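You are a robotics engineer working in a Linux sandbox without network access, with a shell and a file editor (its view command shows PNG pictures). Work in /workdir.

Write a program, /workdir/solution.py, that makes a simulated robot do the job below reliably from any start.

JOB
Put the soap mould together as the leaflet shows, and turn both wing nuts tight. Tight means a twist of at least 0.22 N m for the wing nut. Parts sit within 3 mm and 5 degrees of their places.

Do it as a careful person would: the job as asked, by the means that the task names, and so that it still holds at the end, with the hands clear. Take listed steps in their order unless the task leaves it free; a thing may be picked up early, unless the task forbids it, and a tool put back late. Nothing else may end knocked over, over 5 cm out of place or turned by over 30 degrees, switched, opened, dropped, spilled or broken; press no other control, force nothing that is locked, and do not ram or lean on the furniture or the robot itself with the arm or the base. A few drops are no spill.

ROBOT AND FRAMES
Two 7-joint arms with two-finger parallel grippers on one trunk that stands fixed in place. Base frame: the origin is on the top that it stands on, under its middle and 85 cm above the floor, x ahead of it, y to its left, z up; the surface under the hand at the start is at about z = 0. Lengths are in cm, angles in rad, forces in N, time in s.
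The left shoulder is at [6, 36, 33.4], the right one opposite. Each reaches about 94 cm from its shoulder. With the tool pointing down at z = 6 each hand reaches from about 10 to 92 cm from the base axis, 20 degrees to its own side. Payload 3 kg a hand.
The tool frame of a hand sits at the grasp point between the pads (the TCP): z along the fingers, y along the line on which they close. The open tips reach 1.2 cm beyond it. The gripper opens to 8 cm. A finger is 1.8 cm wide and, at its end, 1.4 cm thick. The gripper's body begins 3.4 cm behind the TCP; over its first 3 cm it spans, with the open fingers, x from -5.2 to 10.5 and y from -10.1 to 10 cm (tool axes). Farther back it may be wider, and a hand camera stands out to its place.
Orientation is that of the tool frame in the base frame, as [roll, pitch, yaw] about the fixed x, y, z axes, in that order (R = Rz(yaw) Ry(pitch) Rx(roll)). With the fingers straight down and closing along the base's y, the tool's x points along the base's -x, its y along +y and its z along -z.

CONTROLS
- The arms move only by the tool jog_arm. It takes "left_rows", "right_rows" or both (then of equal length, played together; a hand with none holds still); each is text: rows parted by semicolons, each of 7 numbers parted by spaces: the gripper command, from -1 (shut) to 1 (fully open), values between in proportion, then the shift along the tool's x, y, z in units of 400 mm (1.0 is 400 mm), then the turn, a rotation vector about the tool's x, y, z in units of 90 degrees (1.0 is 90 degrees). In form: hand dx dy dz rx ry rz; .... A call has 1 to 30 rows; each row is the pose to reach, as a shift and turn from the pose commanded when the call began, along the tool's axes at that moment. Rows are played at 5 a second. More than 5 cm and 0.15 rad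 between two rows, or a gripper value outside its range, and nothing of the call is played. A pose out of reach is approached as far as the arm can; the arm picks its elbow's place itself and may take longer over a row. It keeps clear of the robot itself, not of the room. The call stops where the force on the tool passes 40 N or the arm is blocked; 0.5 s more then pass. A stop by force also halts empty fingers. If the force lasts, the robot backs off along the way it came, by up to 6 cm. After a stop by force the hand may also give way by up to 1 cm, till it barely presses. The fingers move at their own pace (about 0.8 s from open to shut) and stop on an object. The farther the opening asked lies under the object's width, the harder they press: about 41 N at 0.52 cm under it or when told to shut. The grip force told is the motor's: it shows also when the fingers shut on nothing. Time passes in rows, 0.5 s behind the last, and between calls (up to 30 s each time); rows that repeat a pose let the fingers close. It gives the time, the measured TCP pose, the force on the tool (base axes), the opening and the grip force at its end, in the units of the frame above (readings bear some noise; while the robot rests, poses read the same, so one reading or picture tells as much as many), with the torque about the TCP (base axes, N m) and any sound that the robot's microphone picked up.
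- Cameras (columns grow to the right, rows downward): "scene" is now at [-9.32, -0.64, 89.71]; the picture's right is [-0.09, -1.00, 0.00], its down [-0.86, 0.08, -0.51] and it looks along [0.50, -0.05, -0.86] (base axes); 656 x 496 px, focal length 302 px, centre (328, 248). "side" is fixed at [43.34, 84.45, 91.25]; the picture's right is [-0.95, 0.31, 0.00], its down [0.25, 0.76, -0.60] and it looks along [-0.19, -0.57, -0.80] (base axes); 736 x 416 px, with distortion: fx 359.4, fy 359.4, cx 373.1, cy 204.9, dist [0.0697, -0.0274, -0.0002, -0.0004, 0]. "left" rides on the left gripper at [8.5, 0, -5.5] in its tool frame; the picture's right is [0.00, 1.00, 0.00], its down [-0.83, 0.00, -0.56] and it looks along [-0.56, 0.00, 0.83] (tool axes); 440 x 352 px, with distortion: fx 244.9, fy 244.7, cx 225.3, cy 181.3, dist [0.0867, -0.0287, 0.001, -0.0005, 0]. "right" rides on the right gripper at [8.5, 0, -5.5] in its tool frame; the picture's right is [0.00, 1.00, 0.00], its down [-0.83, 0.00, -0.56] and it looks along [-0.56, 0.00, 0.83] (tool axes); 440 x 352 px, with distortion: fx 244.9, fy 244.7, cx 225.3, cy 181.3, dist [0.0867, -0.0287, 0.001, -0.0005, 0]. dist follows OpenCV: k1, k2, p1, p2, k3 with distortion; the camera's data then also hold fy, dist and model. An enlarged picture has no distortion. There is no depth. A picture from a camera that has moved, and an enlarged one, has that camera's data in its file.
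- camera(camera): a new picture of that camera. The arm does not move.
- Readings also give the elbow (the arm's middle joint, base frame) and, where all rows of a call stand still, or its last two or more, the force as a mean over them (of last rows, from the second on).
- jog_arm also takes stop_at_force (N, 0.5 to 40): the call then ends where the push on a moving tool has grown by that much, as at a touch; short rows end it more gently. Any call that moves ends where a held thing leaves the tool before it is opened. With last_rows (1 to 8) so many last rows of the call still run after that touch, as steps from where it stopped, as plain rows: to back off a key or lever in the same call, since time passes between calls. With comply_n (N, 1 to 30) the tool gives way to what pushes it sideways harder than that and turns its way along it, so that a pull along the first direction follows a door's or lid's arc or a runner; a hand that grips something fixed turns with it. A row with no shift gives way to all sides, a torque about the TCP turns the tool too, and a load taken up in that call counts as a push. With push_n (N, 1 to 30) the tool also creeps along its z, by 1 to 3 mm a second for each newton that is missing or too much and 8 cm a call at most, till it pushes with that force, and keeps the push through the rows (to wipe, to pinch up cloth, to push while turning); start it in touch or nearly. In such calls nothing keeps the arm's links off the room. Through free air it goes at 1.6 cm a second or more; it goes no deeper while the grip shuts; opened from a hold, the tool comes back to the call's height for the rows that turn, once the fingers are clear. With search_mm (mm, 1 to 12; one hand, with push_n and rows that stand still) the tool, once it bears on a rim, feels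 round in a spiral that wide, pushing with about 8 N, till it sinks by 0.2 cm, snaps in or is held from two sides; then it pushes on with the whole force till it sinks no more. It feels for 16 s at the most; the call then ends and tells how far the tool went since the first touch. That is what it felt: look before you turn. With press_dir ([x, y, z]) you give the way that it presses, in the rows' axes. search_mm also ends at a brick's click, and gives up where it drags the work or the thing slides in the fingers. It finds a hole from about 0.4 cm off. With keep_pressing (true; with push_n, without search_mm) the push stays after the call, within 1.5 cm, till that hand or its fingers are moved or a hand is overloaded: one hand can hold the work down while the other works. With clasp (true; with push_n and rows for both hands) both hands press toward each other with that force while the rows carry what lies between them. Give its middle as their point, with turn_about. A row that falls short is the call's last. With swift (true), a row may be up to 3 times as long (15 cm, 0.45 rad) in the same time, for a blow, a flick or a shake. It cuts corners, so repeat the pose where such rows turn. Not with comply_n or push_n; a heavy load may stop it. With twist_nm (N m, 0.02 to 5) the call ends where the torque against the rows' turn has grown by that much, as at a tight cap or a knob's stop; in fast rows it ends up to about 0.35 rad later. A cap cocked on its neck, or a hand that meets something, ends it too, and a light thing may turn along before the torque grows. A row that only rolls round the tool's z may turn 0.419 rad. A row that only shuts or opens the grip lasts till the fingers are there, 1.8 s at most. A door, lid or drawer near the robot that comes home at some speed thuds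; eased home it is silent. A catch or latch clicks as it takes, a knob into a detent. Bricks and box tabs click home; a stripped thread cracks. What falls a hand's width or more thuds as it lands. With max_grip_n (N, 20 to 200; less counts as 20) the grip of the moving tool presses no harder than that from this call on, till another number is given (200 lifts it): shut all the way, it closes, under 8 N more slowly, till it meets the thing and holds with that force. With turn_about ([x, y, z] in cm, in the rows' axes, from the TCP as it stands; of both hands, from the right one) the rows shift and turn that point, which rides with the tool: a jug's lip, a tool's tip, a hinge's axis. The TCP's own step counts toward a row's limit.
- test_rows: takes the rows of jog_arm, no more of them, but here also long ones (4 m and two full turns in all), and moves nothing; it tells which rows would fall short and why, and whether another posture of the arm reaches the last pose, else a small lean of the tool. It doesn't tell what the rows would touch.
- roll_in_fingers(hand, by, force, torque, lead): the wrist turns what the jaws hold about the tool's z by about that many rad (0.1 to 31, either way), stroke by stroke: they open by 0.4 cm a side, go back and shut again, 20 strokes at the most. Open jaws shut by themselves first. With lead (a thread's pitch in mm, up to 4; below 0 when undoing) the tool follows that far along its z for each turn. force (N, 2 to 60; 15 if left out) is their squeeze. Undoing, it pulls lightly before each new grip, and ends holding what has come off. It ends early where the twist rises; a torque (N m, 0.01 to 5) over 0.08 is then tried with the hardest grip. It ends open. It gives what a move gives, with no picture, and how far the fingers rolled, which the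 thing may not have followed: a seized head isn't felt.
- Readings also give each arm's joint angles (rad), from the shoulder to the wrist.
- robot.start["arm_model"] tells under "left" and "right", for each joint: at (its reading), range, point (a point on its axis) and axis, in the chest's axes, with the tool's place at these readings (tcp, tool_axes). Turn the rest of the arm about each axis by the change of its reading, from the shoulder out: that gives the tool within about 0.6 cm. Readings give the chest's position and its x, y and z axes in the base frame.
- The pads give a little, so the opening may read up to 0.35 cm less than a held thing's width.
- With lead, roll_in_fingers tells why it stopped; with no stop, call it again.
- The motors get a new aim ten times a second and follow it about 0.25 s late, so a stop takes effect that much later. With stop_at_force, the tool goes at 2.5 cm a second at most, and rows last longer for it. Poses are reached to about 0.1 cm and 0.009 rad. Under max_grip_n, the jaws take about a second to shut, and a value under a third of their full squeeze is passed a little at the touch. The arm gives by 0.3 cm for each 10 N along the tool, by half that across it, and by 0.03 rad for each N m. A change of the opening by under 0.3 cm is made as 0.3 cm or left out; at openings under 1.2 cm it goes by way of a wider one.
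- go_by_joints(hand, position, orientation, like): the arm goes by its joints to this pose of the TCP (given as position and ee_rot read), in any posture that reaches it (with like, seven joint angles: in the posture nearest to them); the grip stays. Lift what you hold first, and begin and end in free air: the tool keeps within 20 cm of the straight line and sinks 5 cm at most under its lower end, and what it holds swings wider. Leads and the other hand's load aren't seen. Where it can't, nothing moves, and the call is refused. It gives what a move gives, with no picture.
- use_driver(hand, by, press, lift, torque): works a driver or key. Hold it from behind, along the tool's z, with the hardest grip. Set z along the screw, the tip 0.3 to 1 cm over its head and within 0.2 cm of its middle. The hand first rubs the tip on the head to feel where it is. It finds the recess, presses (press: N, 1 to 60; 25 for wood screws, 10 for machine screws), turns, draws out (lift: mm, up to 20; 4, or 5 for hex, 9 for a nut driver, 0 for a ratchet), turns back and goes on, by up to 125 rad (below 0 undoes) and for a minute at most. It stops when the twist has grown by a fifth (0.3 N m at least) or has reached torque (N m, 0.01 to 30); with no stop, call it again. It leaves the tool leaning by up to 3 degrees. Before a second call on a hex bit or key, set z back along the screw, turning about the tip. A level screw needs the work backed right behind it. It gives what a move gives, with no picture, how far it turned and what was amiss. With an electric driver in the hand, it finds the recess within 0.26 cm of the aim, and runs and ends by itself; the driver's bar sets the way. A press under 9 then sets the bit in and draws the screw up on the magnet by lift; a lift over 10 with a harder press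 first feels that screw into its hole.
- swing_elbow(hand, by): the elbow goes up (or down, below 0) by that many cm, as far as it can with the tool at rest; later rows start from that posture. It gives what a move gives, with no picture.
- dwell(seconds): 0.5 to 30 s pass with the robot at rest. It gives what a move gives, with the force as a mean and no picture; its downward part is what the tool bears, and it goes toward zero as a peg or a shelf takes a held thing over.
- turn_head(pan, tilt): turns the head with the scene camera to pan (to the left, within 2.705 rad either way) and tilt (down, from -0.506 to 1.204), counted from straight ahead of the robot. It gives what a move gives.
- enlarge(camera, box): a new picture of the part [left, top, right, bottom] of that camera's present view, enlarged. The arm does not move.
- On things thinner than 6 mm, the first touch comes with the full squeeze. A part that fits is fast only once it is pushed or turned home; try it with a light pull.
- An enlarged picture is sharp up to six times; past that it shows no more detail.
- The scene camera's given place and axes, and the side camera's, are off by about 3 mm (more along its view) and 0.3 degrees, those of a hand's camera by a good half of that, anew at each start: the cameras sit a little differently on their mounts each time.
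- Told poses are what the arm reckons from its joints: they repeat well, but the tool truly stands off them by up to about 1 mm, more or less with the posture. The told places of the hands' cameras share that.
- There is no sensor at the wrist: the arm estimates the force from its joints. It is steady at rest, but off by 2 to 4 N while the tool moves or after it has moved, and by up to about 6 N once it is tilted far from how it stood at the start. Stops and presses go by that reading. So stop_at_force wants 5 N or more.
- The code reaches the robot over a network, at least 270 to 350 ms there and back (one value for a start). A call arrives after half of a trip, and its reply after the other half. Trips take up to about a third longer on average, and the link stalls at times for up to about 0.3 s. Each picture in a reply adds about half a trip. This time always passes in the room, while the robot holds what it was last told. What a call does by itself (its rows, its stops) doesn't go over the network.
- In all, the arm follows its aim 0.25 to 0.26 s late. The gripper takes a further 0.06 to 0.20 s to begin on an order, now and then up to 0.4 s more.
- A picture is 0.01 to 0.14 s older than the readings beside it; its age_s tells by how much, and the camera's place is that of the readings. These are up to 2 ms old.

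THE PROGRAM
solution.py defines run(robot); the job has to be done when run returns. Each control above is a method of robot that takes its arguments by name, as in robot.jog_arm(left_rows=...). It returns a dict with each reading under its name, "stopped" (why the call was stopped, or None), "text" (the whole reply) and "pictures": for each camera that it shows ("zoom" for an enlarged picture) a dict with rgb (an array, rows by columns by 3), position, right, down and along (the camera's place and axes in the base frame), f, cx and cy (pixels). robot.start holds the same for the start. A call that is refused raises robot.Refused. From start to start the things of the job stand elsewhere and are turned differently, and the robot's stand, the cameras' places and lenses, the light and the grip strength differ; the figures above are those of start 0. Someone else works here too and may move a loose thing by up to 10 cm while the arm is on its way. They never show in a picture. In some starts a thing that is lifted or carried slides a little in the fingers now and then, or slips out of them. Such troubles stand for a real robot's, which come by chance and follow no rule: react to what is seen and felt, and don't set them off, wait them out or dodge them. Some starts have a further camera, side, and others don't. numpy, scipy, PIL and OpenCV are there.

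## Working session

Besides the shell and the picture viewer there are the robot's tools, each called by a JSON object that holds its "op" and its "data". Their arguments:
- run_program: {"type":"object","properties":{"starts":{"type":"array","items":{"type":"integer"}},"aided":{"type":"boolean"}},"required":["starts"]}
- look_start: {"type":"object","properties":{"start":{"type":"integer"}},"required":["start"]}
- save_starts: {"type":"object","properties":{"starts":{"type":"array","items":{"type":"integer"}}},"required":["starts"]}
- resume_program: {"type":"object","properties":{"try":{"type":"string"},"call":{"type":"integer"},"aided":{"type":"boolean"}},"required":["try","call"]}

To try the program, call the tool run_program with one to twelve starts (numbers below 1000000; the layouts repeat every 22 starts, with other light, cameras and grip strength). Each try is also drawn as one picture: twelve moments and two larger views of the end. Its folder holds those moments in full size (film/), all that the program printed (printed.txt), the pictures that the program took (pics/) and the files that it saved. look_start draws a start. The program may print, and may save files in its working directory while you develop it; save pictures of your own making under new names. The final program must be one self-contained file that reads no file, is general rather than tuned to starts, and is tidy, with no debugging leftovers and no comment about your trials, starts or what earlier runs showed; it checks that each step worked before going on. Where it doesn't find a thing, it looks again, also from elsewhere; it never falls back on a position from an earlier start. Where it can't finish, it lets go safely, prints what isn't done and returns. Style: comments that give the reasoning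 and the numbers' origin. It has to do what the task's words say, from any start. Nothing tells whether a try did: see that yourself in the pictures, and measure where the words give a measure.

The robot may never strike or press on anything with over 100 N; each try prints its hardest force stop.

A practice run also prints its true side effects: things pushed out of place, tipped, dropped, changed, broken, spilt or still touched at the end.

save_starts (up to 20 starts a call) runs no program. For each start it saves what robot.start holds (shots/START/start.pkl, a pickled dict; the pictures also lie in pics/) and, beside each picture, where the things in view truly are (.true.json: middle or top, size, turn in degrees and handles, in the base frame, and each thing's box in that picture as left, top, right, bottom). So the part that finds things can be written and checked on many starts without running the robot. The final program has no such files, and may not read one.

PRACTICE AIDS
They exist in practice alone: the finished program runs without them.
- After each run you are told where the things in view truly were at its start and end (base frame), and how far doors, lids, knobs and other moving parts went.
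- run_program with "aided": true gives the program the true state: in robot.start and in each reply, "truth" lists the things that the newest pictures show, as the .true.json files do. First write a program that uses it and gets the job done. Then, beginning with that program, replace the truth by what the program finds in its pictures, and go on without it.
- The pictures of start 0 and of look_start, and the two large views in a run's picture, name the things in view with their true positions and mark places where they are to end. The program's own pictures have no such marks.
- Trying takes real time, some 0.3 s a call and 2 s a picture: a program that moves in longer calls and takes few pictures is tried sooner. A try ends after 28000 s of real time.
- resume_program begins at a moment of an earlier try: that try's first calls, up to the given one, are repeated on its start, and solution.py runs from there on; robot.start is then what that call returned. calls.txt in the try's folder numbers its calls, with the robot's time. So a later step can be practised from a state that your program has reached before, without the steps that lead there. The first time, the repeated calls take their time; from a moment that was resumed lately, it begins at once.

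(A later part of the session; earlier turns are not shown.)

```bash
cd /workdir && wc -l dev/src/* && cat dev/src/60_plans*
```

```text
    23 dev/src/00_head.py
    78 dev/src/10_geometry.py
   193 dev/src/20_shapes.py
   104 dev/src/25_bench.py
   161 dev/src/30_vision.py
   208 dev/src/35_search.py
   107 dev/src/40_chain.py
   263 dev/src/50_arm.py
   120 dev/src/55_eyes.py
   373 dev/src/60_plans.py
   314 dev/src/70_hands.py
   224 dev/src/80_job.py
  2168 total
# ----------------------------------------------------------------------------
# Choosing how to take a part
# ----------------------------------------------------------------------------

# tool: the tool's pose in the part's frame. firm: whether the hold stands the push into a seat.
Grasp = collections.namedtuple("Grasp", "tool width cost firm", defaults=(0, 0, True))
Plan = collections.namedtuple("Plan", "arm part grasp target cost")
# Costs are in no unit: about 1 for each thing that is a little tight or awkward.
STOPOVER = 2  # the cost of setting a part down and taking it up again
AWKWARD = 9  # a way into the seat that costs more is weighed against a stopover
STEEPEST = 1.8  # a hand leans by 60 degrees at the most


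def opening_for(width):
    """4 mm to spare on each side. Under 1.2 cm the jaws would go by way of a wider opening."""
    return max(width + 0.8, 1.25)


@functools.cache
def grasps(kind):
    """The ways to hold a kind of part."""
    shape, found = SHAPES[kind], []
    (length, thickness, height), all_round = shape.high - shape.low, range(-180, 180, 10)

    def add(point, closing, straight, width, tilts, cost=0.0, pads=((0, 0),), firm=True):
        """Fingers along `straight`, or tilted about the line of closing. `point` lies at one of
        `pads`, which are places on the pad: along the tool's x and z."""
        for tilt, side, (aside, ahead) in itertools.product(tilts, (1, -1), pads):
            tool = tool_pose(point, side * closing, carry(turn(closing, tilt * DEG), straight))
            found.append(Grasp(tool @ shift(-aside, 0, -ahead), width, cost + abs(aside) + ahead ** 2, firm))

    if kind == "wing nut":
        # The wings' tips give a hold that leaves the hole free, however the nut lies.
        add((0, 0, 1.8), X, -Z, 4.1, all_round,
            pads=list(itertools.product((0, -0.35, 0.35, -0.7, 0.7), (0.15, 0.45, 0.7))))
        # Once it has rolled, the lower tip is 4 mm over the floor. Only level fingers get down to
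        # that, and they catch it with the lowest corner of a pad.
        for roll, way in itertools.product((NUT_ROLL, -NUT_ROLL), (1, -1)):
            level, down = carry(turn(Z, roll), [X, way * Y])
            add(1.87 * Z + 0.4 * down, level, down, 4.05, range(-50, 51, 10), 1,
                [(0, 0.9), (0.45, 0.95), (-0.45, 0.95), (0.66, 0.96), (-0.66, 0.96)], firm=False)
        # Upside down it stands on its wings' tips, which only the very ends of the pads get down to.
        add((0, 0, 1.8), X, Z, 4.1, range(-50, 51, 10), 1,
            [(0, 1.1), (0.45, 1.1), (-0.45, 1.1), (0.75, 1.1), (-0.75, 1.1)], firm=False)
        # To move it only: one finger under the hub and one between the wings.
        add((0, 0, 0.73), Z, Y, 1.46, all_round, 1, [(0, ahead) for ahead in (0.5, 0.8, 1.05, 1.25, 1.45)], firm=False)
    elif kind == "clamp block":
        for level, (closing, width) in itertools.product((1.1, 2.7, 4.5), ((Y, 2.6), (X, 3.6))):
            add((0, 0, level), closing, -Z, width, all_round, pads=((0, 0), (0, 0.6), (0, 1.1)))
        add((0.65, 0, 4.9), X, -Z, 4.9, all_round, 0.3, pads=((0, 0), (0, 0.4)))
    else:
        # The pads lie between the notches: on a whole tooth, and in the mould within a cell
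        # or, half off the board's end, outside the sides.
        places = (2.1, 6.4) if kind in ("side", "long divider") else (2.7, 3.3, 7.55)
        for place, way in itertools.product(places, (1, -1)):
            cost = 0.15 * place + (place > 7)
            for depth in (0.35, 0.05):
                add((way * place, 0, height - depth), Y, -Z, thickness, range(-45, 46, 15), cost + 0.35 - depth)
            add((way * place, 0, 0.35), Y, Z, thickness, range(-45, 46, 15), cost)
            for face in (1, -1):
                # A flat board is taken by its edges, with the tips short of what it lies on.
                add((way * place, face * (thickness / 2 - 1.3), height / 2), Z, face * Y, height, [0], cost,
                    [(0, ahead) for ahead in (0, 0.3, 0.85) if ahead < thickness - 0.3])
        if kind in ("end", "cross divider"):
            # Their tops are plain: only an end in the camera's view tells if they slide in the fingers.
            ends = [(length / 2, 0, height), (-length / 2, 0, height)]
            for k, grasp in enumerate(found):
                local = carry(inv(grasp.tool @ CAMERA), ends)
                found[k] = grasp._replace(cost=grasp.cost + 3 * (np.abs(local[:, 1] / local[:, 2]).min() > 0.6))
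    hands = np.array([grasp.tool @ hand_boxes(opening_for(grasp.width)) for grasp in found])
    return [grasp for grasp, room in zip(found, clearance(hands, shape.boxes)) if room > 0.1]


def crowding(obstacles, tools, widths):
    """What it costs to come down to these tool poses with open fingers; inf where the hand would touch."""
    opened = {width: hand_boxes(opening_for(width)) for width in set(widths)}
    hands = np.array(tools)[:, None] @ np.array([opened[width] for width in widths])
    fingers, body = np.full((2, len(hands)), 2.0)
    for height in (0, 1.5, 3, 5):
        free = (fingers > 0.04) & (body > 0.3)
        for room, boxes in ((fingers, hands[free, :6]), (body, hands[free, 6:])):
            room[free] = np.minimum(room[free], clearance(lifted(boxes, height), obstacles, 2))
    cost = 3 * np.maximum(0, 0.5 - fingers) + np.maximum(0, 1.5 - body)
    return np.where((fingers > 0.04) & (body > 0.3), cost, np.inf)


def slant(tool, where):
    """How far a tool in a part's frame is from pointing down, in units of 35 degrees: the tilt of its camera."""
    return np.arccos(np.clip(-(where[..., 2, :3] * tool[..., :3, 2]).sum(-1), -1, 1)) / (35 * DEG)


def ways_to_hold(bench, part, where):
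    """The grasps for which there is room with a part at some pose, the cheapest first, with their costs."""
    choice = [grasp for grasp in grasps(part.kind) if slant(grasp.tool, where) < 2]
    if not choice:
        return []
    costs = crowding(bench.boxes((part,)), [where @ grasp.tool for grasp in choice], [grasp.width for grasp in choice])
    costs += [grasp.cost + 0.5 * slant(grasp.tool, where) for grasp in choice]
    return [(costs[k], choice[k]) for k in costs.argsort() if costs[k] < np.inf]


def cheapest(plans):
    return min(filter(None, plans), key=lambda plan: plan.cost, default=None)


def plan_move(arms, part, targets, steepest):
    """The easiest way for one arm to take a part to one of `targets`, pairs of cost and pose; or None."""
    bench, ways = arms[0].bench, ways_to_hold(arms[0].bench, part, part.pose)
    if not ways or not targets:
        return None
    obstacles, reaches = bench.boxes((part,)), {}
    tools, poses = np.array([grasp.tool for _, grasp in ways]), np.array([where for _, where in targets])
    slants = slant(tools[:, None], poses)
    # The loose holds on a nut will do to set it on the floor, but not on its stud.
    allowed = (slants < steepest) & np.logical_or.outer([grasp.firm for _, grasp in ways], poses[:, 2, 3] < BASE_TOP)
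    costs = np.where(allowed, slants, np.inf) + np.add.outer([way[0] for way in ways], [each[0] for each in targets])
    pairs = np.transpose(np.unravel_index(costs.argsort(axis=None)[:np.isfinite(costs).sum()], costs.shape))
    best, tried = Plan(None, part, None, None, np.inf), 0
    for first in range(0, len(pairs), 300):
        way, target = pairs[first:first + 300].T
        if costs[way[0], target[0]] > best.cost or tried > 500:
            break
        batch = costs[way, target] + crowding(obstacles, poses[target] @ tools[way], [ways[k][1].width for k in way])
        for k, arm in itertools.product(batch.argsort()[:40], arms):
            grasp, where = ways[way[k]][1], poses[target[k]]
            cost = batch[k] + 0.5 * (arm is not arms[0])  # changing arms takes two long moves
            if cost + 0.3 < best.cost:
                if (arm, way[k]) not in reaches:
                    reaches[arm, way[k]] = arm.approach(part.pose @ grasp.tool)
                joints, strain = reaches[arm, way[k]]
                if cost + strain < best.cost:
                    tried += 1
                    cost += strain + arm.approach(where @ grasp.tool, joints)[1]
                    best = cheapest([best, Plan(arm, part, grasp, where, cost)])
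    return best if best.arm else None


def seat_poses(bench, kind, seat):
    """The poses of a part that count as being in its seat."""
    count = {"clamp block": 1, "wing nut": 12}.get(kind, 2)
    return [(0, bench.frame @ seat @ turn(Z, 2 * np.pi * k / count)) for k in range(count)]


def free_spots(bench, part):
    """Places where a block or a nut has a level floor to itself: between the robot and the base, and in the racks."""
    spots = carry(bench.frame, list(itertools.product((-23, -20, -13, -10, -3.5), range(-27, 25, 6), [0])))
    spots[:, 2] = bench.floor(spots)
    pad = box(*[(-0.45 * part.shape.size, 0.45 * part.shape.size)] * 2, (0.3, 5))
    return [spot for spot in spots if clearance(pose(spot) @ pad[None], bench.boxes((part,))) > 0.1
            and (bench.floor(carry(pose(spot) @ pad, CUBE.corners)) == spot[2]).all()]


@functools.cache
def ways_to_lie(kind):
    """Poses in which to let go of a block or a nut on the floor, what they cost, and which of them each settles in."""
    if kind == "clamp block":
        ways = [(turn(axis, 90 * DEG), 0, 0) for axis in (0 * X, X, -X, -Y)]
    else:
        # Let go up to 30 degrees off upright, a nut rocks onto its foot: it topples only from 43 on.
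        ways = [(turn(X, lean * 10 * DEG) @ turn(Z, roll), (lean / 1.8) ** 2, -lean)
                for roll in (0, NUT_ROLL, -NUT_ROLL) for lean in range(-3, 4)]
        # Let go aslant on its wings' tips, it tips onto its side.
        ways += [(turn(axis, lean * DEG) @ turn(Z, roll), cost, step) for axis in (X, -X) for lean, roll, cost, step in
                 ((90, NUT_ROLL, 0, 0), (90, -NUT_ROLL, 0, 0), (120, 0, 3, -1), (140, 0, 4, -2))]
    poses, costs, steps = map(np.array, zip(*ways))
    poses = poses @ pose(-SHAPES[kind].middle)
    poses[:, 2, 3] -= [carry(where, SHAPES[kind].corners)[:, 2].min() for where in poses]
    return poses, costs, np.arange(len(ways)) + steps


def bearings(tools):
    """The heading, in twelfths of a turn, and the tilt, in tens of degrees, of tools that close level."""
    return (np.round(np.arctan2(-tools[:, 0, 1], tools[:, 1, 1]) / (30 * DEG)).astype(int) % 12,
            np.round(np.arctan2(tools[:, 2, 0], -tools[:, 2, 2]) / (10 * DEG)).astype(int))


@functools.cache
def rough_reach(arm, point, heading, tilt):
    return arm.approach(from_above(point, heading * 30 * DEG, tilt * 10 * DEG))[1]


def stopovers(arms, part, seat):
    """Poses in which to set a block or a nut down, each with the cost of the best way on into the seat.

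    The costs are worked out backward from the seat, for hand poses rounded to a lattice.
    """
    bench, held = arms[0].bench, grasps(part.kind)
    obstacles, spots = bench.boxes((part,)), free_spots(bench, part)
    tools, widths, efforts, firm = map(np.array, zip(*held))
    lies, lie_costs, settles = ways_to_lie(part.kind)

    def holds(poses, obstacles):
        """Which grasps have room at which of these poses, the tools there, and the costs."""
        placed, slants = poses[:, None] @ tools, slant(tools, poses[:, None])
        which, grasp = np.nonzero((np.abs(placed[..., 2, 1]) < 0.1) & (slants < STEEPEST))
        free = crowding(obstacles, placed[which, grasp], widths[grasp]) < np.inf
        which, grasp = which[free], grasp[free]
        return which, grasp, placed[which, grasp], slants[which, grasp] + efforts[grasp] / 2

    # For each arm and grasp: the cost of finishing with the part in that hand.
    finish = np.full((len(arms), len(held)), np.inf)
    _, grasp, placed, costs = holds(np.array([where for _, where in seat_poses(bench, part.kind, seat)]), obstacles)
    for row, arm in zip(finish, arms):
        point = tuple(placed[:, :3, 3].mean(0).round())
        np.minimum.at(row, grasp, costs + [rough_reach(arm, point, *bearing) for bearing in zip(*bearings(placed))])
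    finish[:, ~firm] = np.inf

    # For each arm, spot, yaw of the part and hold on the floor: the cost of having the hand there.
    lie, grasp, placed, costs = holds(lies, box((-40, 40), (-40, 40), (-9, 0))[None])
    headings, tilts = bearings(placed)
    stances, stance = np.unique(np.c_[tilts, np.ceil(4 * placed[:, 2, 3]) / 4], axis=0, return_inverse=True)
    lattice = list(itertools.product(spots, range(12), stances))
    crowded = crowding(obstacles, [from_above(spot + height * Z, heading * 30 * DEG, tilt * 10 * DEG)
                                   for spot, heading, (tilt, height) in lattice], [2] * len(lattice))
    table = np.array([[cost + rough_reach(arm, tuple(spot + 2 * Z), heading, tilt) if cost < np.inf else cost
                       for cost, (spot, heading, (tilt, _)) in zip(crowded, lattice)] for arm in arms])
    hand = table.reshape(len(arms), len(spots), 12, -1)[:, :, (np.arange(12)[:, None] + headings) % 12, stance] + costs

    for _ in range(2):  # once to stand it up, and once to bring it to where that can be done
        onward = np.full((len(lies), 12, len(spots)), np.inf)
        np.minimum.at(onward, lie, (hand + finish[:, None, None, grasp]).min(0).T)
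        onward = onward[settles].T + lie_costs + STOPOVER
        np.minimum.at(finish.T, grasp, (hand + onward[:, :, lie]).min((1, 2)).T)
    return [(onward[k, yaw, m], pose(spots[k]) @ turn(Z, yaw * 30 * DEG) @ lies[m])
            for k, yaw, m in np.argwhere(onward < np.inf)]


def plan_fit(arms, part, seat):
    """Straight into the seat. With a board the hand leans by under 35 degrees, so its camera sees the way in."""
    return plan_move(arms, part, seat_poses(arms[0].bench, part.kind, seat), 1 if part.is_board else STEEPEST)


def settled(part, where):
    """The pose in which a block or a nut comes to rest when it is let go on the floor."""
    lies, _, settles = ways_to_lie(part.kind)
    lie = (lies[:, 2, :3] @ where[2, :3]).argmax()
    ground = where @ inv(lies[lie])
    return pose(ground[:3, 3]) @ turn(Z, yaw_of(ground)) @ lies[settles[lie]]


def at_rest(bench, part, where):
    """A measured pose, set right if the part lies on the floor: the pictures are up to 3 mm and 5 degrees off."""
    for ideal in [where] if part.is_board else [settled(part, where), where]:
        laid = bench.laid(part.shape, ideal)
        if np.less(gap(laid, where), (0.35, 6 * DEG)).all():
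            return laid
    return where


def plan_detour(arms, part, seat):
    """To a place from which a block or a nut goes on better, and not to one where it has been. Or None."""
    targets, unwanted = stopovers(arms, part, seat), part.visited + [part.pose]
    for _ in range(8):
        targets = [(cost, where) for cost, where in targets
                   if all(np.greater(gap(where, each), (3, 0.4)).any() for each in unwanted)]
        plan = plan_move(arms, part, targets, STEEPEST)
        if plan is None:
            return None
        # The lattice is rough: make sure of the move after this one.
        promised = next(cost for cost, where in targets if np.array_equal(where, plan.target))
        now, part.pose = part.pose, settled(part, plan.target)
        onward = plan_move(arms, part, seat_poses(arms[0].bench, part.kind, seat)
                           + [target for target in targets if target[0] < promised - STOPOVER], STEEPEST)
        part.pose = now
        if onward and onward.cost < promised + 3:
            return plan
        unwanted = [plan.target]
    return None


def handiness(arms, part, where):
    """From 0 to 1: how well hands get at a part that is left on the floor at some pose."""
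    bench, poses = arms[0].bench, [where]
    if part.kind == "wing nut" and abs(where[2, 2]) < 0.7:  # on its side, it may roll either way
        level = tool_pose(carry(where, part.shape.middle), Z, where[:3, 2] * (1, 1, 0))
        poses = [level @ turn(Z, roll) @ pose(-part.shape.middle) for roll in (NUT_ROLL, -NUT_ROLL)]
    counts = []
    for where in (bench.laid(part.shape, each) for each in poses):
        tools = np.reshape([where @ grasp.tool for _, grasp in ways_to_hold(bench, part, where)], (-1, 4, 4))
        stances = {(tuple(tool[:3, 3].round()), *bearing) for tool, *bearing in zip(tools, *bearings(tools))}
        ways = {stance[1:] for stance in stances if any(rough_reach(arm, *stance) < 4 for arm in arms)}
        counts.append(min(len(ways), 4))
    return np.sqrt(counts).mean() / 2


def plan_drag(arms, part):
    """For a part that no grasp gets at: where to press on it, and where to draw it, out into the open. Or None."""
    bench, corners = arms[0].bench, carry(part.pose, part.shape.corners)
    obstacles, bottom = bench.boxes((part,)), corners[:, 2].min()
    spots = carry(part.pose, part.shape.spots)
    aside = np.linalg.norm((spots - part.middle)[:, :2], axis=1)
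    top = np.r_[part.middle[:2], spots[aside < aside.min() + 1, 2].max()]

    def pressing(point, stances):
        """The tools, by heading and tilt, that have the lower edge of their tips just over a point."""
        return [from_above(point + 0.3 * Z, heading * 30 * DEG, tilt * 10 * DEG) @ shift(tilt / 5, 0, -1.2)
                for heading, tilt in stances]

    def room(move):
        """How far the moved part is from the things that rise above what it lies on."""
        rising = obstacles[:, 2, 3] + np.abs(obstacles[:, 2, :3]).sum(1) > bottom + move[2] + 0.3
        return clearance(pose(move) @ part.boxes, obstacles[rising], 1.5)

    stances = list(itertools.product(range(12), np.arange(-3, 4) * 1.5))
    tools, plans = pressing(top, stances), []
    starts = [(cost + abs(stance[1]) / 2 + arm.approach(tool)[1], arm, stance, tool) for cost, stance, tool
              in zip(crowding(obstacles, tools, [0] * len(tools)), stances, tools) if cost < np.inf for arm in arms]
    starts = sorted((start for start in starts if start[0] < np.inf), key=lambda start: start[0])[:16]
    if not starts:
        return None
    for length, bearing in itertools.product((3, 6, 10), np.arange(12) * 30 * DEG):
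        move = carry(turn(Z, bearing), length * X)
        if min(room(share * move) for share in spread(length, 0.7)) < min(room(0 * move), 0.2) - 0.05:
            continue
        crowded = np.max([crowding(obstacles, pressing(top + share * move, [start[2] for start in starts]),
                                   [0] * len(starts)) for share in (0.3, 0.65, 1)], 0)
        move[2] = min(0, bench.floor(corners + move).min() - bottom)
        target = pose(move) @ part.pose
        plan = cheapest(Plan(arm, part, Grasp(inv(part.pose) @ tool), target,
                             cost + more + rough_reach(arm, tuple((top + move).round()), *stance))
                        for (cost, arm, stance, tool), more in zip(starts, crowded) if more < np.inf)
        if plan and plan.cost < np.inf:
            # Best is where it can be taken; next best, on toward the open ground beside the racks.
            to_go = min(np.linalg.norm(carry(bench.frame, (-15, y, 0)) - top - move) for y in (-19, 19))
            been = sum(gap(target, each)[0] < 2 for each in part.visited)
            plans.append(plan._replace(cost=plan.cost + 0.1 * length + 0.3 * to_go + 3 * been
                                       - 2 * room(move) - 12 * handiness(arms, part, target)))
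    return cheapest(plans)


def meetings(giver, given, taken):
    """Poses in the air for a part that two hands hold by these grasps, each wrist on its own side."""
    wrists = np.array([carry(grasp.tool, -20 * Z) for grasp in (given, taken)])
    middle = (given.tool[:3, 3] + taken.tool[:3, 3]) / 2
    leftward = unit(wrists[0] - wrists[1]) * np.sign(giver.chain.shoulder[1])
    upward = np.cross(np.cross(leftward, wrists.mean(0) - middle + (0.1, 0.2, 0.3)), leftward)
    return [shift(x, 0, z) @ turn(Z, yaw * DEG) @ turn(Y, lean * DEG) @ inv(tool_pose(middle, leftward, upward))
            for lean, (x, z), yaw in itertools.product((0, -30), ((33, 26), (38, 36)), (0, 25, -25))]


def plan_handover(arms, part, seat):
    """Two plans for a board or a block: one arm holds it out, the other takes it on into the seat. Or None."""
    bench = arms[0].bench

    def within_reach(arm, where):
        ways = ((cost + arm.approach(where @ grasp.tool)[1], grasp) for cost, grasp in ways_to_hold(bench, part, where))
        return [Plan(arm, part, grasp, where, cost)
                for cost, grasp in itertools.islice((way for way in ways if way[0] < np.inf), 30)]

    pairs = [pair for giver, taker in (arms, arms[::-1]) for pair in itertools.product(
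        within_reach(giver, part.pose),
        [plan for _, where in seat_poses(bench, part.kind, seat) for plan in within_reach(taker, where)])]
    for give, receive in sorted(pairs, key=lambda pair: pair[0].cost + pair[1].cost):
        # Each hand comes or goes along its fingers, and the robot keeps 2 cm between them.
        hands = [plan.grasp.tool @ np.array([shift(z=-back) for back in (0, 3, 6)])[:, None]
                 @ hand_boxes(opening_for(plan.grasp.width) + 1) for plan in (give, receive)]
        if min(clearance(hands[0], hands[1][0]).min(), clearance(hands[1], hands[0][0]).min()) < 2.2:
            continue
        for meeting in meetings(give.arm, give.grasp, receive.grasp):
            arms_there, strain = [], 0
            for plan, hand in zip((give, receive), hands):
                tool = meeting @ plan.grasp.tool
                joints, cost = plan.arm.posture(tool, None, tool @ shift(z=-6))
                strain += cost + 9 * (clearance(meeting @ hand, bench.boxes((part,))).min() < 2)
                if strain > 2:
                    break
                arms_there.append(np.concatenate([plan.arm.chain.limbs(joints)[0], meeting @ hand[0]]))
            else:
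                if clearance(*arms_there) > 2.2:
                    return give._replace(target=meeting), receive
    return None
```

```bash
cd /workdir && cat dev/src/70_hands*
```

```text
# ----------------------------------------------------------------------------
# Taking and placing
# ----------------------------------------------------------------------------

class Lost(Setback):
    """A part is not where it was thought to be."""

    def __init__(self, part, how):
        super().__init__(f"the {part.kind} {how}")
        self.part = part


def steer(arm, goal, **options):
    """Straight to a tool pose. Going on from the commanded pose takes out what the arm lags by."""
    return arm.line(goal @ inv(arm.pose) @ arm.aim, **options)


def lower(arm, goal, force):
    """Down to a tool pose and 3 mm on, as the arm gives that much. Returns how far over it the tool stops."""
    steer(arm, lifted(goal, -0.3), stride=0.4, stop_at_force=force)
    return arm.pose[2, 3] - goal[2, 3]


def work_in(arm, goal):
    """The same for a fit, which has only 0.6 mm of play: where the part bears on a rim, it feels round for its way."""
    short, before = lower(arm, goal, 8), np.inf
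    while 0.25 < short < before - 0.15:
        arm.play([arm.aim] * 2, push_n=10, search_mm=3, press_dir=(-arm.aim[2, :3]).tolist())
        short, before = arm.pose[2, 3] - goal[2, 3], short
    return short


def check_grip(arm):
    """The jaws stay apart by the part's width, less the give of the pads, while they hold it."""
    part = arm.held
    part.pose = arm.pose @ arm.hold
    if not max(arm.grasp.width - 0.45, 0.15) < arm.width < arm.grasp.width + 0.3:
        arm.held = None
        # The first place to look for it is on whatever lies under the hand.
        falls = np.array([lifted(part.pose, -depth) for depth in np.arange(0, 60, 0.5)])
        part.pose = falls[(clearance(falls[:, None] @ part.shape.boxes, arm.bench.boxes((part,))) < 0).argmax()]
        raise Lost(part, "is not in the fingers")


def close_on(arm, part, grasp):
    """Shuts the fingers on a part. The pads bring it into their plane and leave it as it is otherwise."""
    off = step_of(inv(arm.pose) @ part.pose @ grasp.tool) * (1, 0, 1, 0, 1, 0)
    arm.grip(0)
    arm.held, arm.grasp, arm.hold = part, grasp, from_step(off) @ inv(grasp.tool)
    check_grip(arm)


def look_at_hold(arm, picture):
    """Measures how the part lies in the fingers.

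    One view can hardly tell a shift along the part from one toward the camera, so a slide counts
    only where it explains the picture clearly better than a firm hold does.
    """
    part = arm.held
    fits = [fit_pose(part.shape, arm.pose @ arm.hold, [picture], (slide, 0.05, slide, 0.003, swing, 0.01),
                     [], reach, arm.pose[:3, :3])
            for slide, swing, reach in ((0.04, 0.01, 0.15), (0.3, 0.08, 0.3), (0.6, 0.2, 0.8))]
    where, support = fits[np.argmax([support - 0.04 * k for k, (_, support) in enumerate(fits)])]
    if support < 0.35:
        raise Setback(f"the {part.kind} does not lie in the fingers as it should")
    arm.hold, part.pose = inv(arm.pose) @ where, where


def reach_for(plan, opening):
    """Brings the hand over a part and looks where exactly that is."""
    arm, part = plan.arm, plan.part
    arm.other.park()
    arm.grip(opening)
    arm.hover(part.pose @ plan.grasp.tool, 5)
    picture = snap(arm, np.r_[carry(part.pose, part.shape.corners), around(part.middle, 3.5)])
    where, support = fit_pose(part.shape, part.pose, [picture], (0.2, 0.2, 0.02, 0.01, 0.01, 0.05),
                              arm.bench.hiders((part,)), 0.35)
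    if support < 0.4 or gap(where, part.pose)[1] > 10 * DEG:
        raise Lost(part, "is no longer where it was")
    part.pose = where
    part.visited.append(where)


def touch_down(arm, goal, beyond, force):
    """Down to a tool pose and so far beyond it, from 6 mm over it slowly; returns whether the fingers met something."""
    arm.line(lifted(goal, 2.5))
    return (steer(arm, lifted(goal, 0.6), stride=0.5, stop_at_force=8)
            or steer(arm, lifted(goal, -beyond), stride=0.1, stop_at_force=force))


def take(plan):
    """Takes the part and lifts it clear."""
    arm, part, grasp = plan.arm, plan.part, plan.grasp
    reach_for(plan, opening_for(grasp.width))
    # A lying nut gets away from fingers that are even 1 mm off the floor, so there they bear on it with some 6 N.
    goal, (beyond, force) = part.pose @ grasp.tool, (0, 8) if grasp.firm else (0.25, 14)
    if touch_down(arm, goal, beyond, force) and gap(goal, arm.pose)[0] > 0.3:
        raise Lost(part, "was not found by the fingers")
    close_on(arm, part, grasp)
    arm.line(arm.above(arm.aim, 2), stride=1.5)
    check_grip(arm)


def drag(plan):
    """Draws a part along the floor under the tips of the shut fingers."""
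    arm, part = plan.arm, plan.part
    move = (plan.target - part.pose)[:3, 3] * (1, 1, 0)
    reach_for(plan, 0)
    if not touch_down(arm, part.pose @ plan.grasp.tool, 1, 8):
        raise Lost(part, "was not found by the fingers")
    start, count = arm.aim, round(np.linalg.norm(move) / 0.4)
    arm.play([pose(move * k / count) @ start for k in range(count + 1)], push_n=7, press_dir=(-start[2, :3]).tolist())
    part.pose = pose(arm.pose[:3, 3] - start[:3, 3]) @ part.pose
    arm.line(arm.above(arm.aim, 5), stride=2)


def hand_over(give, receive):
    """One arm takes the part and holds it out; the other takes it from there."""
    giver, taker, part = give.arm, receive.arm, give.part
    take(give)
    giver.travel(give.target @ give.grasp.tool)
    check_grip(giver)
    look_at_hold(giver, snap(giver))
    taker.grip(opening_for(receive.grasp.width) + 1)
    taker.travel(part.pose @ receive.grasp.tool @ shift(z=-6))
    check_grip(giver)
    in_front = [(CUBE, each) for each in giver.pose @ hand_boxes(giver.width)]
    part.pose, support = fit_pose(part.shape, part.pose, [snap(taker)], (0.15,) * 3 + (0.02,) * 3, in_front, 0.4)
    if support < 0.35 or steer(taker, part.pose @ receive.grasp.tool, stride=0.5, stop_at_force=8):
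        taker.line(taker.aim @ shift(z=-6))
        raise Setback(f"the {taker.side} hand does not get at the {part.kind}")
    close_on(taker, part, receive.grasp)
    giver.held = None
    giver.grip(opening_for(give.grasp.width) + 1)
    giver.line(giver.aim @ shift(z=-6))
    giver.park()
    check_grip(taker)


def let_go(arm):
    """Opens the fingers and rises clear of the part."""
    part, arm.held = arm.held, None
    part.pose = arm.pose @ arm.hold
    arm.grip(opening_for(arm.grasp.width))
    arm.line(arm.above(arm.aim, 5), stride=2)


def bring(arm, target, height):
    """Carries the held part to some height over a pose, and measures its hold there."""
    arm.hover(target @ inv(arm.hold), height)
    check_grip(arm)
    look_at_hold(arm, snap(arm))


def set_down(arm, target):
    """Puts the held part on the table or the board."""
    part = arm.held
    bring(arm, target, 3)
    goal = target @ inv(arm.hold)
    arm.line(lifted(goal, 1))
    lower(arm, goal, 5)
    check_grip(arm)
    arm.line(lifted(arm.aim, 0.15))  # pressed on the floor, a leaning part would be flicked away
    let_go(arm)


def put_back(arm):
    """Returns the held part to where it was taken from or, with no way there, lowers it onto what is under it."""
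    part = arm.held
    try:
        arm.hover(part.visited[-1] @ inv(arm.hold), 3)
        work_in(arm, part.visited[-1] @ inv(arm.hold))
    except Setback:
        lower(arm, lifted(arm.pose, -carry(arm.pose @ arm.hold, part.shape.corners)[:, 2].min()), 5)
    let_go(arm)


# How far over its seat each kind first meets the mould.
ENTRY = {"side": BASE_TOP - GROOVE_FLOOR, "long divider": BASE_TOP - GROOVE_FLOOR, "end": MOULD_TOP - BASE_TOP,
         "cross divider": MOULD_TOP - BASE_TOP, "clamp block": STUD_TOP - BASE_TOP, "wing nut": STUD_TOP - THREAD_TOP}


def see_mould(bench, picture):
    """The mould's frame as a picture has it, which takes out the 1 to 3 mm that arm and camera are off by there."""
    boards = [part for part in bench.seated() if part.is_board]
    shape = assembly(tuple((part.kind, *step_of(part.seat).round(6)) for part in boards))
    # The boards' edges lie only 4 mm apart, so a single fit may take one for its neighbour.
    fits = [fit_pose(shape, bench.frame, [picture], reach * np.array([0.4, 0.4, 0.2, 0.008, 0.008, 0.02]),
                     bench.hiders(boards)[1:], reach) for reach in (0.25, 0.4, 0.6)]
    return max(fits, key=lambda fit: fit[1])[0]


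def put_in(arm, target):
    """Puts the held part into its seat, steering by pictures that show both it and the base."""
    part, bench = arm.held, arm.bench
    seat, entry = inv(bench.frame) @ target, ENTRY[part.kind]
    bring(arm, target, entry + 2)
    for _ in range(3):
        arm.line(lifted(target, entry + 1.5) @ inv(arm.hold))
        for height in (0.8, 0.3):
            picture = snap(arm)
            check_grip(arm)
            look_at_hold(arm, picture)
            goal = see_mould(bench, picture) @ seat @ inv(arm.hold)
            steer(arm, lifted(goal, entry + height))
        short = work_in(arm, goal)
        check_grip(arm)
        if short < 0.35:
            let_go(arm)
            return check_seat(arm, part, target)
        arm.line(lifted(arm.aim, entry + 1 - short), stride=1)
    raise Setback(f"the {part.kind} stops {10 * short:.0f} mm over its seat")


def in_place(part, target):
    """Whether a part is within the job's 3 mm and 5 degrees of its place. A nut may have gone on down its thread."""
    off, angle = part.middle - carry(target, part.shape.middle), gap(part.pose, target)[1]
    if part.kind == "wing nut":
        return np.linalg.norm([*off[:2], max(off[2], 0)]) < 0.3 and angle < 20 * DEG
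    return np.linalg.norm(off) < 0.3 and angle < 4.5 * DEG


def check_seat(arm, part, target):
    """Looks whether the part, let go, stands in its seat."""
    bench = arm.bench
    picture = snap(arm, np.r_[carry(target, part.shape.corners), around(part.middle, 6)])
    part.pose = target
    frame = see_mould(bench, picture)
    where, support = fit_pose(part.shape, frame @ inv(bench.frame) @ target, [picture],
                              (0.1, 0.1, 0.1, 0.05, 0.05, 0.05), bench.hiders((part,)), 0.25)
    part.pose = bench.frame @ inv(frame) @ where
    if support < 0.35 or not in_place(part, target):
        raise Lost(part, "does not stand in its seat")
    part.pose, part.seat = target, inv(bench.frame) @ target


# ----------------------------------------------------------------------------
# Tightening
# ----------------------------------------------------------------------------

# The fingers work as a spanner: 2.2 cm apart and across the wings, they meet them after 43 degrees.
# Squeezed between the pads instead, the wings' tips would cam out before the nut is tight.
SPANNER, CLEAR_OF_WINGS, PLAY = 2.2, 5.4, 43 * DEG
TWIST = 0.7  # N m: the 0.22 asked for, the 0.3 by which the arm's reading may be off, and some to spare


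def spin(arm, angle, stride=0.4, **options):
    """Turns the hand about its fingers, clockwise from above. Returns why it stopped, if it did."""
    start, count = arm.aim, int(np.ceil(abs(angle) / stride))
    stopped = arm.play([start @ turn(Z, angle * k / count) for k in (*range(1, count + 1), count)], **options)
    if stopped:
        arm.aim = start @ turn(Z, yaw_of(inv(start) @ arm.pose))
    return stopped


def tighten(arms, nut):
    """Runs a nut down its stud by half turns, and pulls it tight."""
    bench = arms[0].bench

    def across(where):
        """The hand over the stud, its pads level with the wings all the way down."""
        return from_above((*where[:2, 3], bench.frame[2, 3] + BLOCK_TOP + 2.1), yaw_of(where))

    options = [(arm.approach(tool)[1] + 3 * (arm is not arms[0]), arm, tool)
               for arm in arms for tool in (across(nut.pose), across(nut.pose) @ turn(Z, np.pi))]
    _, arm, tool = min(options, key=lambda option: option[0])
    arm.other.park()
    arm.grip(CLEAR_OF_WINGS)
    arm.hover(tool, 3)
    stud = see_stud(arm, nut)
    # Each stroke ends at the same roll of the wrist, so that the strokes lie mid-way between its stops.
    end = (np.pi + PLAY) / 2
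    spin(arm, (arm.roll + yaw_of(tool) - yaw_of(across(nut.pose)) + end) % np.pi - end - arm.roll)
    if steer(arm, pose(across(stud)[:3, 3], arm.pose[:3, :3]), stride=0.5, stop_at_force=8):
        raise Setback("the fingers do not get down beside the wing nut")
    # 6 mm of thread at a pitch of 1 mm are 12 half turns; some strokes are shorter.
    for _ in range(20):
        arm.grip(SPANNER)
        holds = "torque" in str(spin(arm, end - arm.roll, twist_nm=TWIST))
        if holds:
            # Ease off, and feel slowly that it is the nut that holds against the hand.
            spin(arm, -0.5)
            holds = "torque" in str(spin(arm, 1.1, stride=0.05, twist_nm=TWIST))
        wings = arm.aim @ turn(Z, -PLAY)
        nut.pose = pose(nut.pose[:3, 3]) @ turn(Z, yaw_of(wings))
        spin(arm, -0.5)
        arm.grip(CLEAR_OF_WINGS)
        if holds:
            break
        spin(arm, yaw_of(inv(arm.aim) @ wings) - np.pi * (arm.roll > PLAY))
    else:
        raise Setback("the wing nut does not get tight")
    arm.line(lifted(wings, 3))
    see_stud(arm, nut)
    if nut.pose[2, 3] - bench.frame[2, 3] > BLOCK_TOP + 0.3:
        raise Setback("the wing nut is stuck above its block")
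    nut.tight = True


def see_stud(arm, nut):
    """Measures how high a nut is on its stud and how its wings stand. Returns the stud's foot, as the arm has it."""
    bench, picture = arm.bench, snap(arm, around(nut.middle, 8))
    frame = see_mould(bench, picture)
    stud = frame @ shift(*nut.seat[:2, 3])
    fits = [fit_pose(nut.shape, stud @ shift(z=height) @ turn(Z, yaw_of(nut.pose) + off * DEG), [picture],
                     (0.03, 0.03, 0.2, 0.01, 0.01, 0.2), bench.hiders((nut,)), 0.3)
            for height in (BLOCK_TOP, THREAD_TOP) for off in (0, -15, 15)]
    where, support = max(fits, key=lambda fit: fit[1])
    if support < 0.35:
        raise Lost(nut, "is not to be seen on its stud")
    nut.pose = bench.frame @ inv(frame) @ where
    return stud
```

```bash
cd /workdir && cat dev/src/80_job*
```

```text
# ----------------------------------------------------------------------------
# The job
# ----------------------------------------------------------------------------

QUARTER = turn(Z, 90 * DEG)
# The leaflet's steps: each part's kind and its seat in the frame of the mould. A nut goes as
# far as the start of its thread; a block's lip points at the middle.
LEAFLET = ([("side", shift(x, 0, GROOVE_FLOOR) @ QUARTER) for x in (SIDE_X, -SIDE_X)]
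           + [("long divider", shift(0, 0, GROOVE_FLOOR) @ QUARTER)]
           + [("end", shift(0, y, BASE_TOP)) for y in (END_Y, -END_Y)]
           + [("cross divider", shift(0, y, BASE_TOP)) for y in (0, CELL_Y, -CELL_Y)]
           + [("clamp block", shift(0, way * STUD_Y, BASE_TOP) @ turn(Z, -way * 90 * DEG)) for way in (1, -1)]
           + [("wing nut", shift(0, y, THREAD_TOP)) for y in (STUD_Y, -STUD_Y)])
KIT = collections.Counter(kind for kind, _ in LEAFLET)
# Places for the camera that between them look behind everything on the bench.
OUTLOOKS = [(31, -3, 50), (28, -20, 42), (30, 16, 42), (42, -6, 42)]


class Job:
    def __init__(self, robot):
        readings, self.bench = dict(robot.start), Bench()
        self.left, self.right = (Arm(robot, side, readings, self.bench) for side in ("left", "right"))
        self.left.other, self.right.other = self.right, self.left

    @property
    def arms(self):
        """Both arms, the one that is over the bench first."""
        return sorted((self.left, self.right), key=lambda arm: abs(arm.pose[1, 3]))

    def loose(self, kind):
        return [part for part in self.bench.parts if part.kind == kind and part.seat is None]

    def missing(self, kind):
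        return KIT[kind] - sum(part.kind == kind for part in self.bench.parts)

    # Finding things

    def survey(self):
        """Finds the base, measures both cameras on it and finds the parts."""
        bench = self.bench
        for arm in self.arms:
            arm.line(shift(-8, 0, max(4, 38 - arm.aim[2, 3])) @ arm.aim)
        for eye in OUTLOOKS:
            overlook(self.left, eye)
            picture = mosaic(self.left)
            frame, support = find_base(picture)
            if support > 0.45:
                break
        else:
            raise Setback("the base is nowhere to be seen")
        bench.frame = frame
        bench.parts = [Part(kind, frame @ slot) for kind, slot in SLOTS]
        calibrate(self.left, [picture])
        picture.wood = self.left.wood
        for part, (_, slot) in zip(bench.parts, SLOTS):
            part.pose = bench.frame @ slot
        play = (0.3, 0.05, 0.02, 0.02, 0.005, 0.005)  # a board can slide along its slot and lean a little
        bench.parts = [part for part in bench.parts
                       if verify(part.kind, part.pose, [picture], bench.hiders((part,)), play, 0.3)[1] > 0.45]
        self.search(picture)
        calibrate(self.right)

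    def search(self, picture):
        """Looks closely at whatever in a wide picture may be a missing part."""
        bench = self.bench
        guesses = {kind: [Part(kind, where) for where, score in sightings(kind, picture, bench) if score > 0.35]
                   for kind in KIT if self.missing(kind)}
        likely = {kind: parts[:self.missing(kind)] for kind, parts in guesses.items()}
        bench.parts += sum(likely.values(), [])  # to keep the hand off them meanwhile
        for kind, parts in guesses.items():
            for part in parts[:len(likely[kind]) + 2]:
                if part in bench.parts or self.missing(kind):
                    self.confirm(part)

    def confirm(self, part):
        """Keeps a part among the known ones only if close pictures show it near its pose."""
        bench = self.bench
        edgewise = carry(part.pose, [(x, 0, z) for x in (-12, 0, 12) for z in (-20, 25)]) if part.is_board else ()
        calibrated = [arm for arm in self.arms if arm.wood is not None]
        pictures = close_ups(calibrated, part.middle, part.shape.size / 2, edgewise)
        if part in bench.parts:
            bench.parts.remove(part)
        if pictures:
            where, support = recognise(part.kind, pictures, part.middle, bench)
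            if support > 0.48:
                part.pose, part.seat, part.tight = at_rest(bench, part, where), None, False
                bench.parts.append(part)

    def find(self, kind, seat):
        """Looks until no part of a kind is missing: in the seat, which it may have slipped into, then all over."""
        if self.missing(kind):
            self.confirm(Part(kind, self.bench.frame @ seat))
        for eye in OUTLOOKS:
            if self.missing(kind):
                overlook(self.left, eye)
                self.search(mosaic(self.left))
        if not self.loose(kind):
            raise Stuck(f"no {kind} is to be seen")

    # Putting together

    def fit_next(self, kind, seat):
        """One move toward a step of the leaflet: the plainest that is open."""
        self.left.errand = self.right.errand = None
        for part in self.loose(kind):
            if kind == "wing nut" and np.abs(part.pose[2, [0, 2]]).max() < np.sin(NUT_ROLL / 2):
                self.confirm(part)  # it lay with level wings when it was seen, and may have rolled since
        self.find(kind, seat)
        parts, arms = self.loose(kind), self.arms
        for part, (_, target) in itertools.product(parts, seat_poses(self.bench, kind, seat)):
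            if in_place(part, target):
                part.seat = inv(self.bench.frame) @ target
                return
        plan = cheapest(plan_fit(arms, part, seat) for part in parts)
        if not parts[0].is_board and (plan is None or plan.cost > AWKWARD):
            detour = cheapest(plan_detour(arms, part, seat) for part in parts)
            if detour and detour is cheapest([plan, detour]):
                take(detour)
                set_down(detour.arm, detour.target)
                return self.confirm(detour.part)
        if plan:
            take(plan)
            return put_in(plan.arm, plan.target)
        for part in parts:
            if kind != "wing nut" and (plans := plan_handover(arms, part, seat)):
                hand_over(*plans)
                return put_in(plans[1].arm, plans[1].target)
        # Only what lies on the floor can be dragged, not what has come to lie on the mould.
        if plan := cheapest(plan_drag(arms, part) for part in parts if part.middle[2] < 4.5):
            drag(plan)
            return self.confirm(plan.part)
        for part in parts:
            self.confirm(part)
        raise Stuck(f"no hand gets at the {kind}")

    def free_hands(self):
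        """Gets both hands empty and into free air. Returns the parts that they held."""
        held = [arm.held for arm in self.arms if arm.held]
        for arm in self.arms:
            if arm.held:
                with contextlib.suppress(Lost):
                    check_grip(arm)
                    put_back(arm)
            if arm.opening == 0:
                arm.grip(opening_for(arm.width))
            if arm.pose[2, 3] < 15:
                arm.line(arm.above(arm.aim, 4))
        return held

    def recover(self, setback):
        """Notes where a move went wrong, so that the next plan is another, and looks for what has gone astray."""
        print(f"Setback: {setback}")
        lost = [setback.part] if isinstance(setback, Lost) else []
        for arm in self.arms:
            if arm.errand is not None:
                arm.mishaps.append((arm.errand, 1 if lost else 4))
                arm.errand = None
        for part in lost + self.free_hands():
            self.confirm(part)

    def fitted(self, kind, seat):
        """The part of that kind that is in a seat, if one is."""
        return next((part for part in self.bench.seated() if part.kind == kind and gap(part.seat, seat)[0] < 1), None)

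    def is_done(self, kind, seat):
        part = self.fitted(kind, seat)
        return part is not None and (kind != "wing nut" or part.tight)

    def steps_left(self):
        return [kind for kind, seat in LEAFLET if not self.is_done(kind, seat)]

    def assemble(self):
        for kind, seat in LEAFLET:
            # A lying nut takes up to six moves, and more if it falls. Three looks that bring up no way on are enough.
            patience = 24
            while not self.is_done(kind, seat):
                part = self.fitted(kind, seat)
                if patience <= 0:
                    raise Setback(f"the {kind} is not {'tight' if part else 'in'}")
                patience -= 1
                try:
                    if part:
                        tighten(self.arms, part)
                    else:
                        self.fit_next(kind, seat)
                except Setback as setback:
                    patience -= 7 if isinstance(setback, Stuck) else 0
                    self.recover(setback)

    def inspect(self):
        """A last look at the whole mould, and a closer one where a part does not show clearly in its seat."""
        bench = self.bench

        def look(point, radius):
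            pictures = close_ups(self.arms, point, radius) or []
            for picture in pictures:
                picture.camera = bench.frame @ inv(see_mould(bench, picture)) @ picture.camera
            return pictures

        def shows(part, pictures):
            fits = [verify(part.kind, part.pose, [picture], bench.hiders((part,)), (0.1,) * 3 + (0.02,) * 3, 0.25)
                    for picture in pictures]
            return any(support > 0.4 and gap(where, part.pose)[0] < 0.3 for where, support in fits)

        whole = look(carry(bench.frame, MOULD_TOP * Z), 13)
        for part in bench.seated():
            if not (shows(part, whole) or shows(part, look(part.middle, 7))):
                part.seat = None
                raise Setback(f"a {part.kind} does not show in its seat")


def run(robot):
    job = Job(robot)
    try:
        job.survey()
        job.assemble()
        job.inspect()
        print("The mould is together and both wing nuts are tight.")
    except Exception as reason:  # whatever the trouble is, the hands still have to let go and get clear
        print(f"Not done: {reason}. Steps left: {', '.join(job.steps_left()) or 'none known'}.")
        job.free_hands()
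    for arm in job.arms:
        with contextlib.suppress(Setback):
            arm.park()
```

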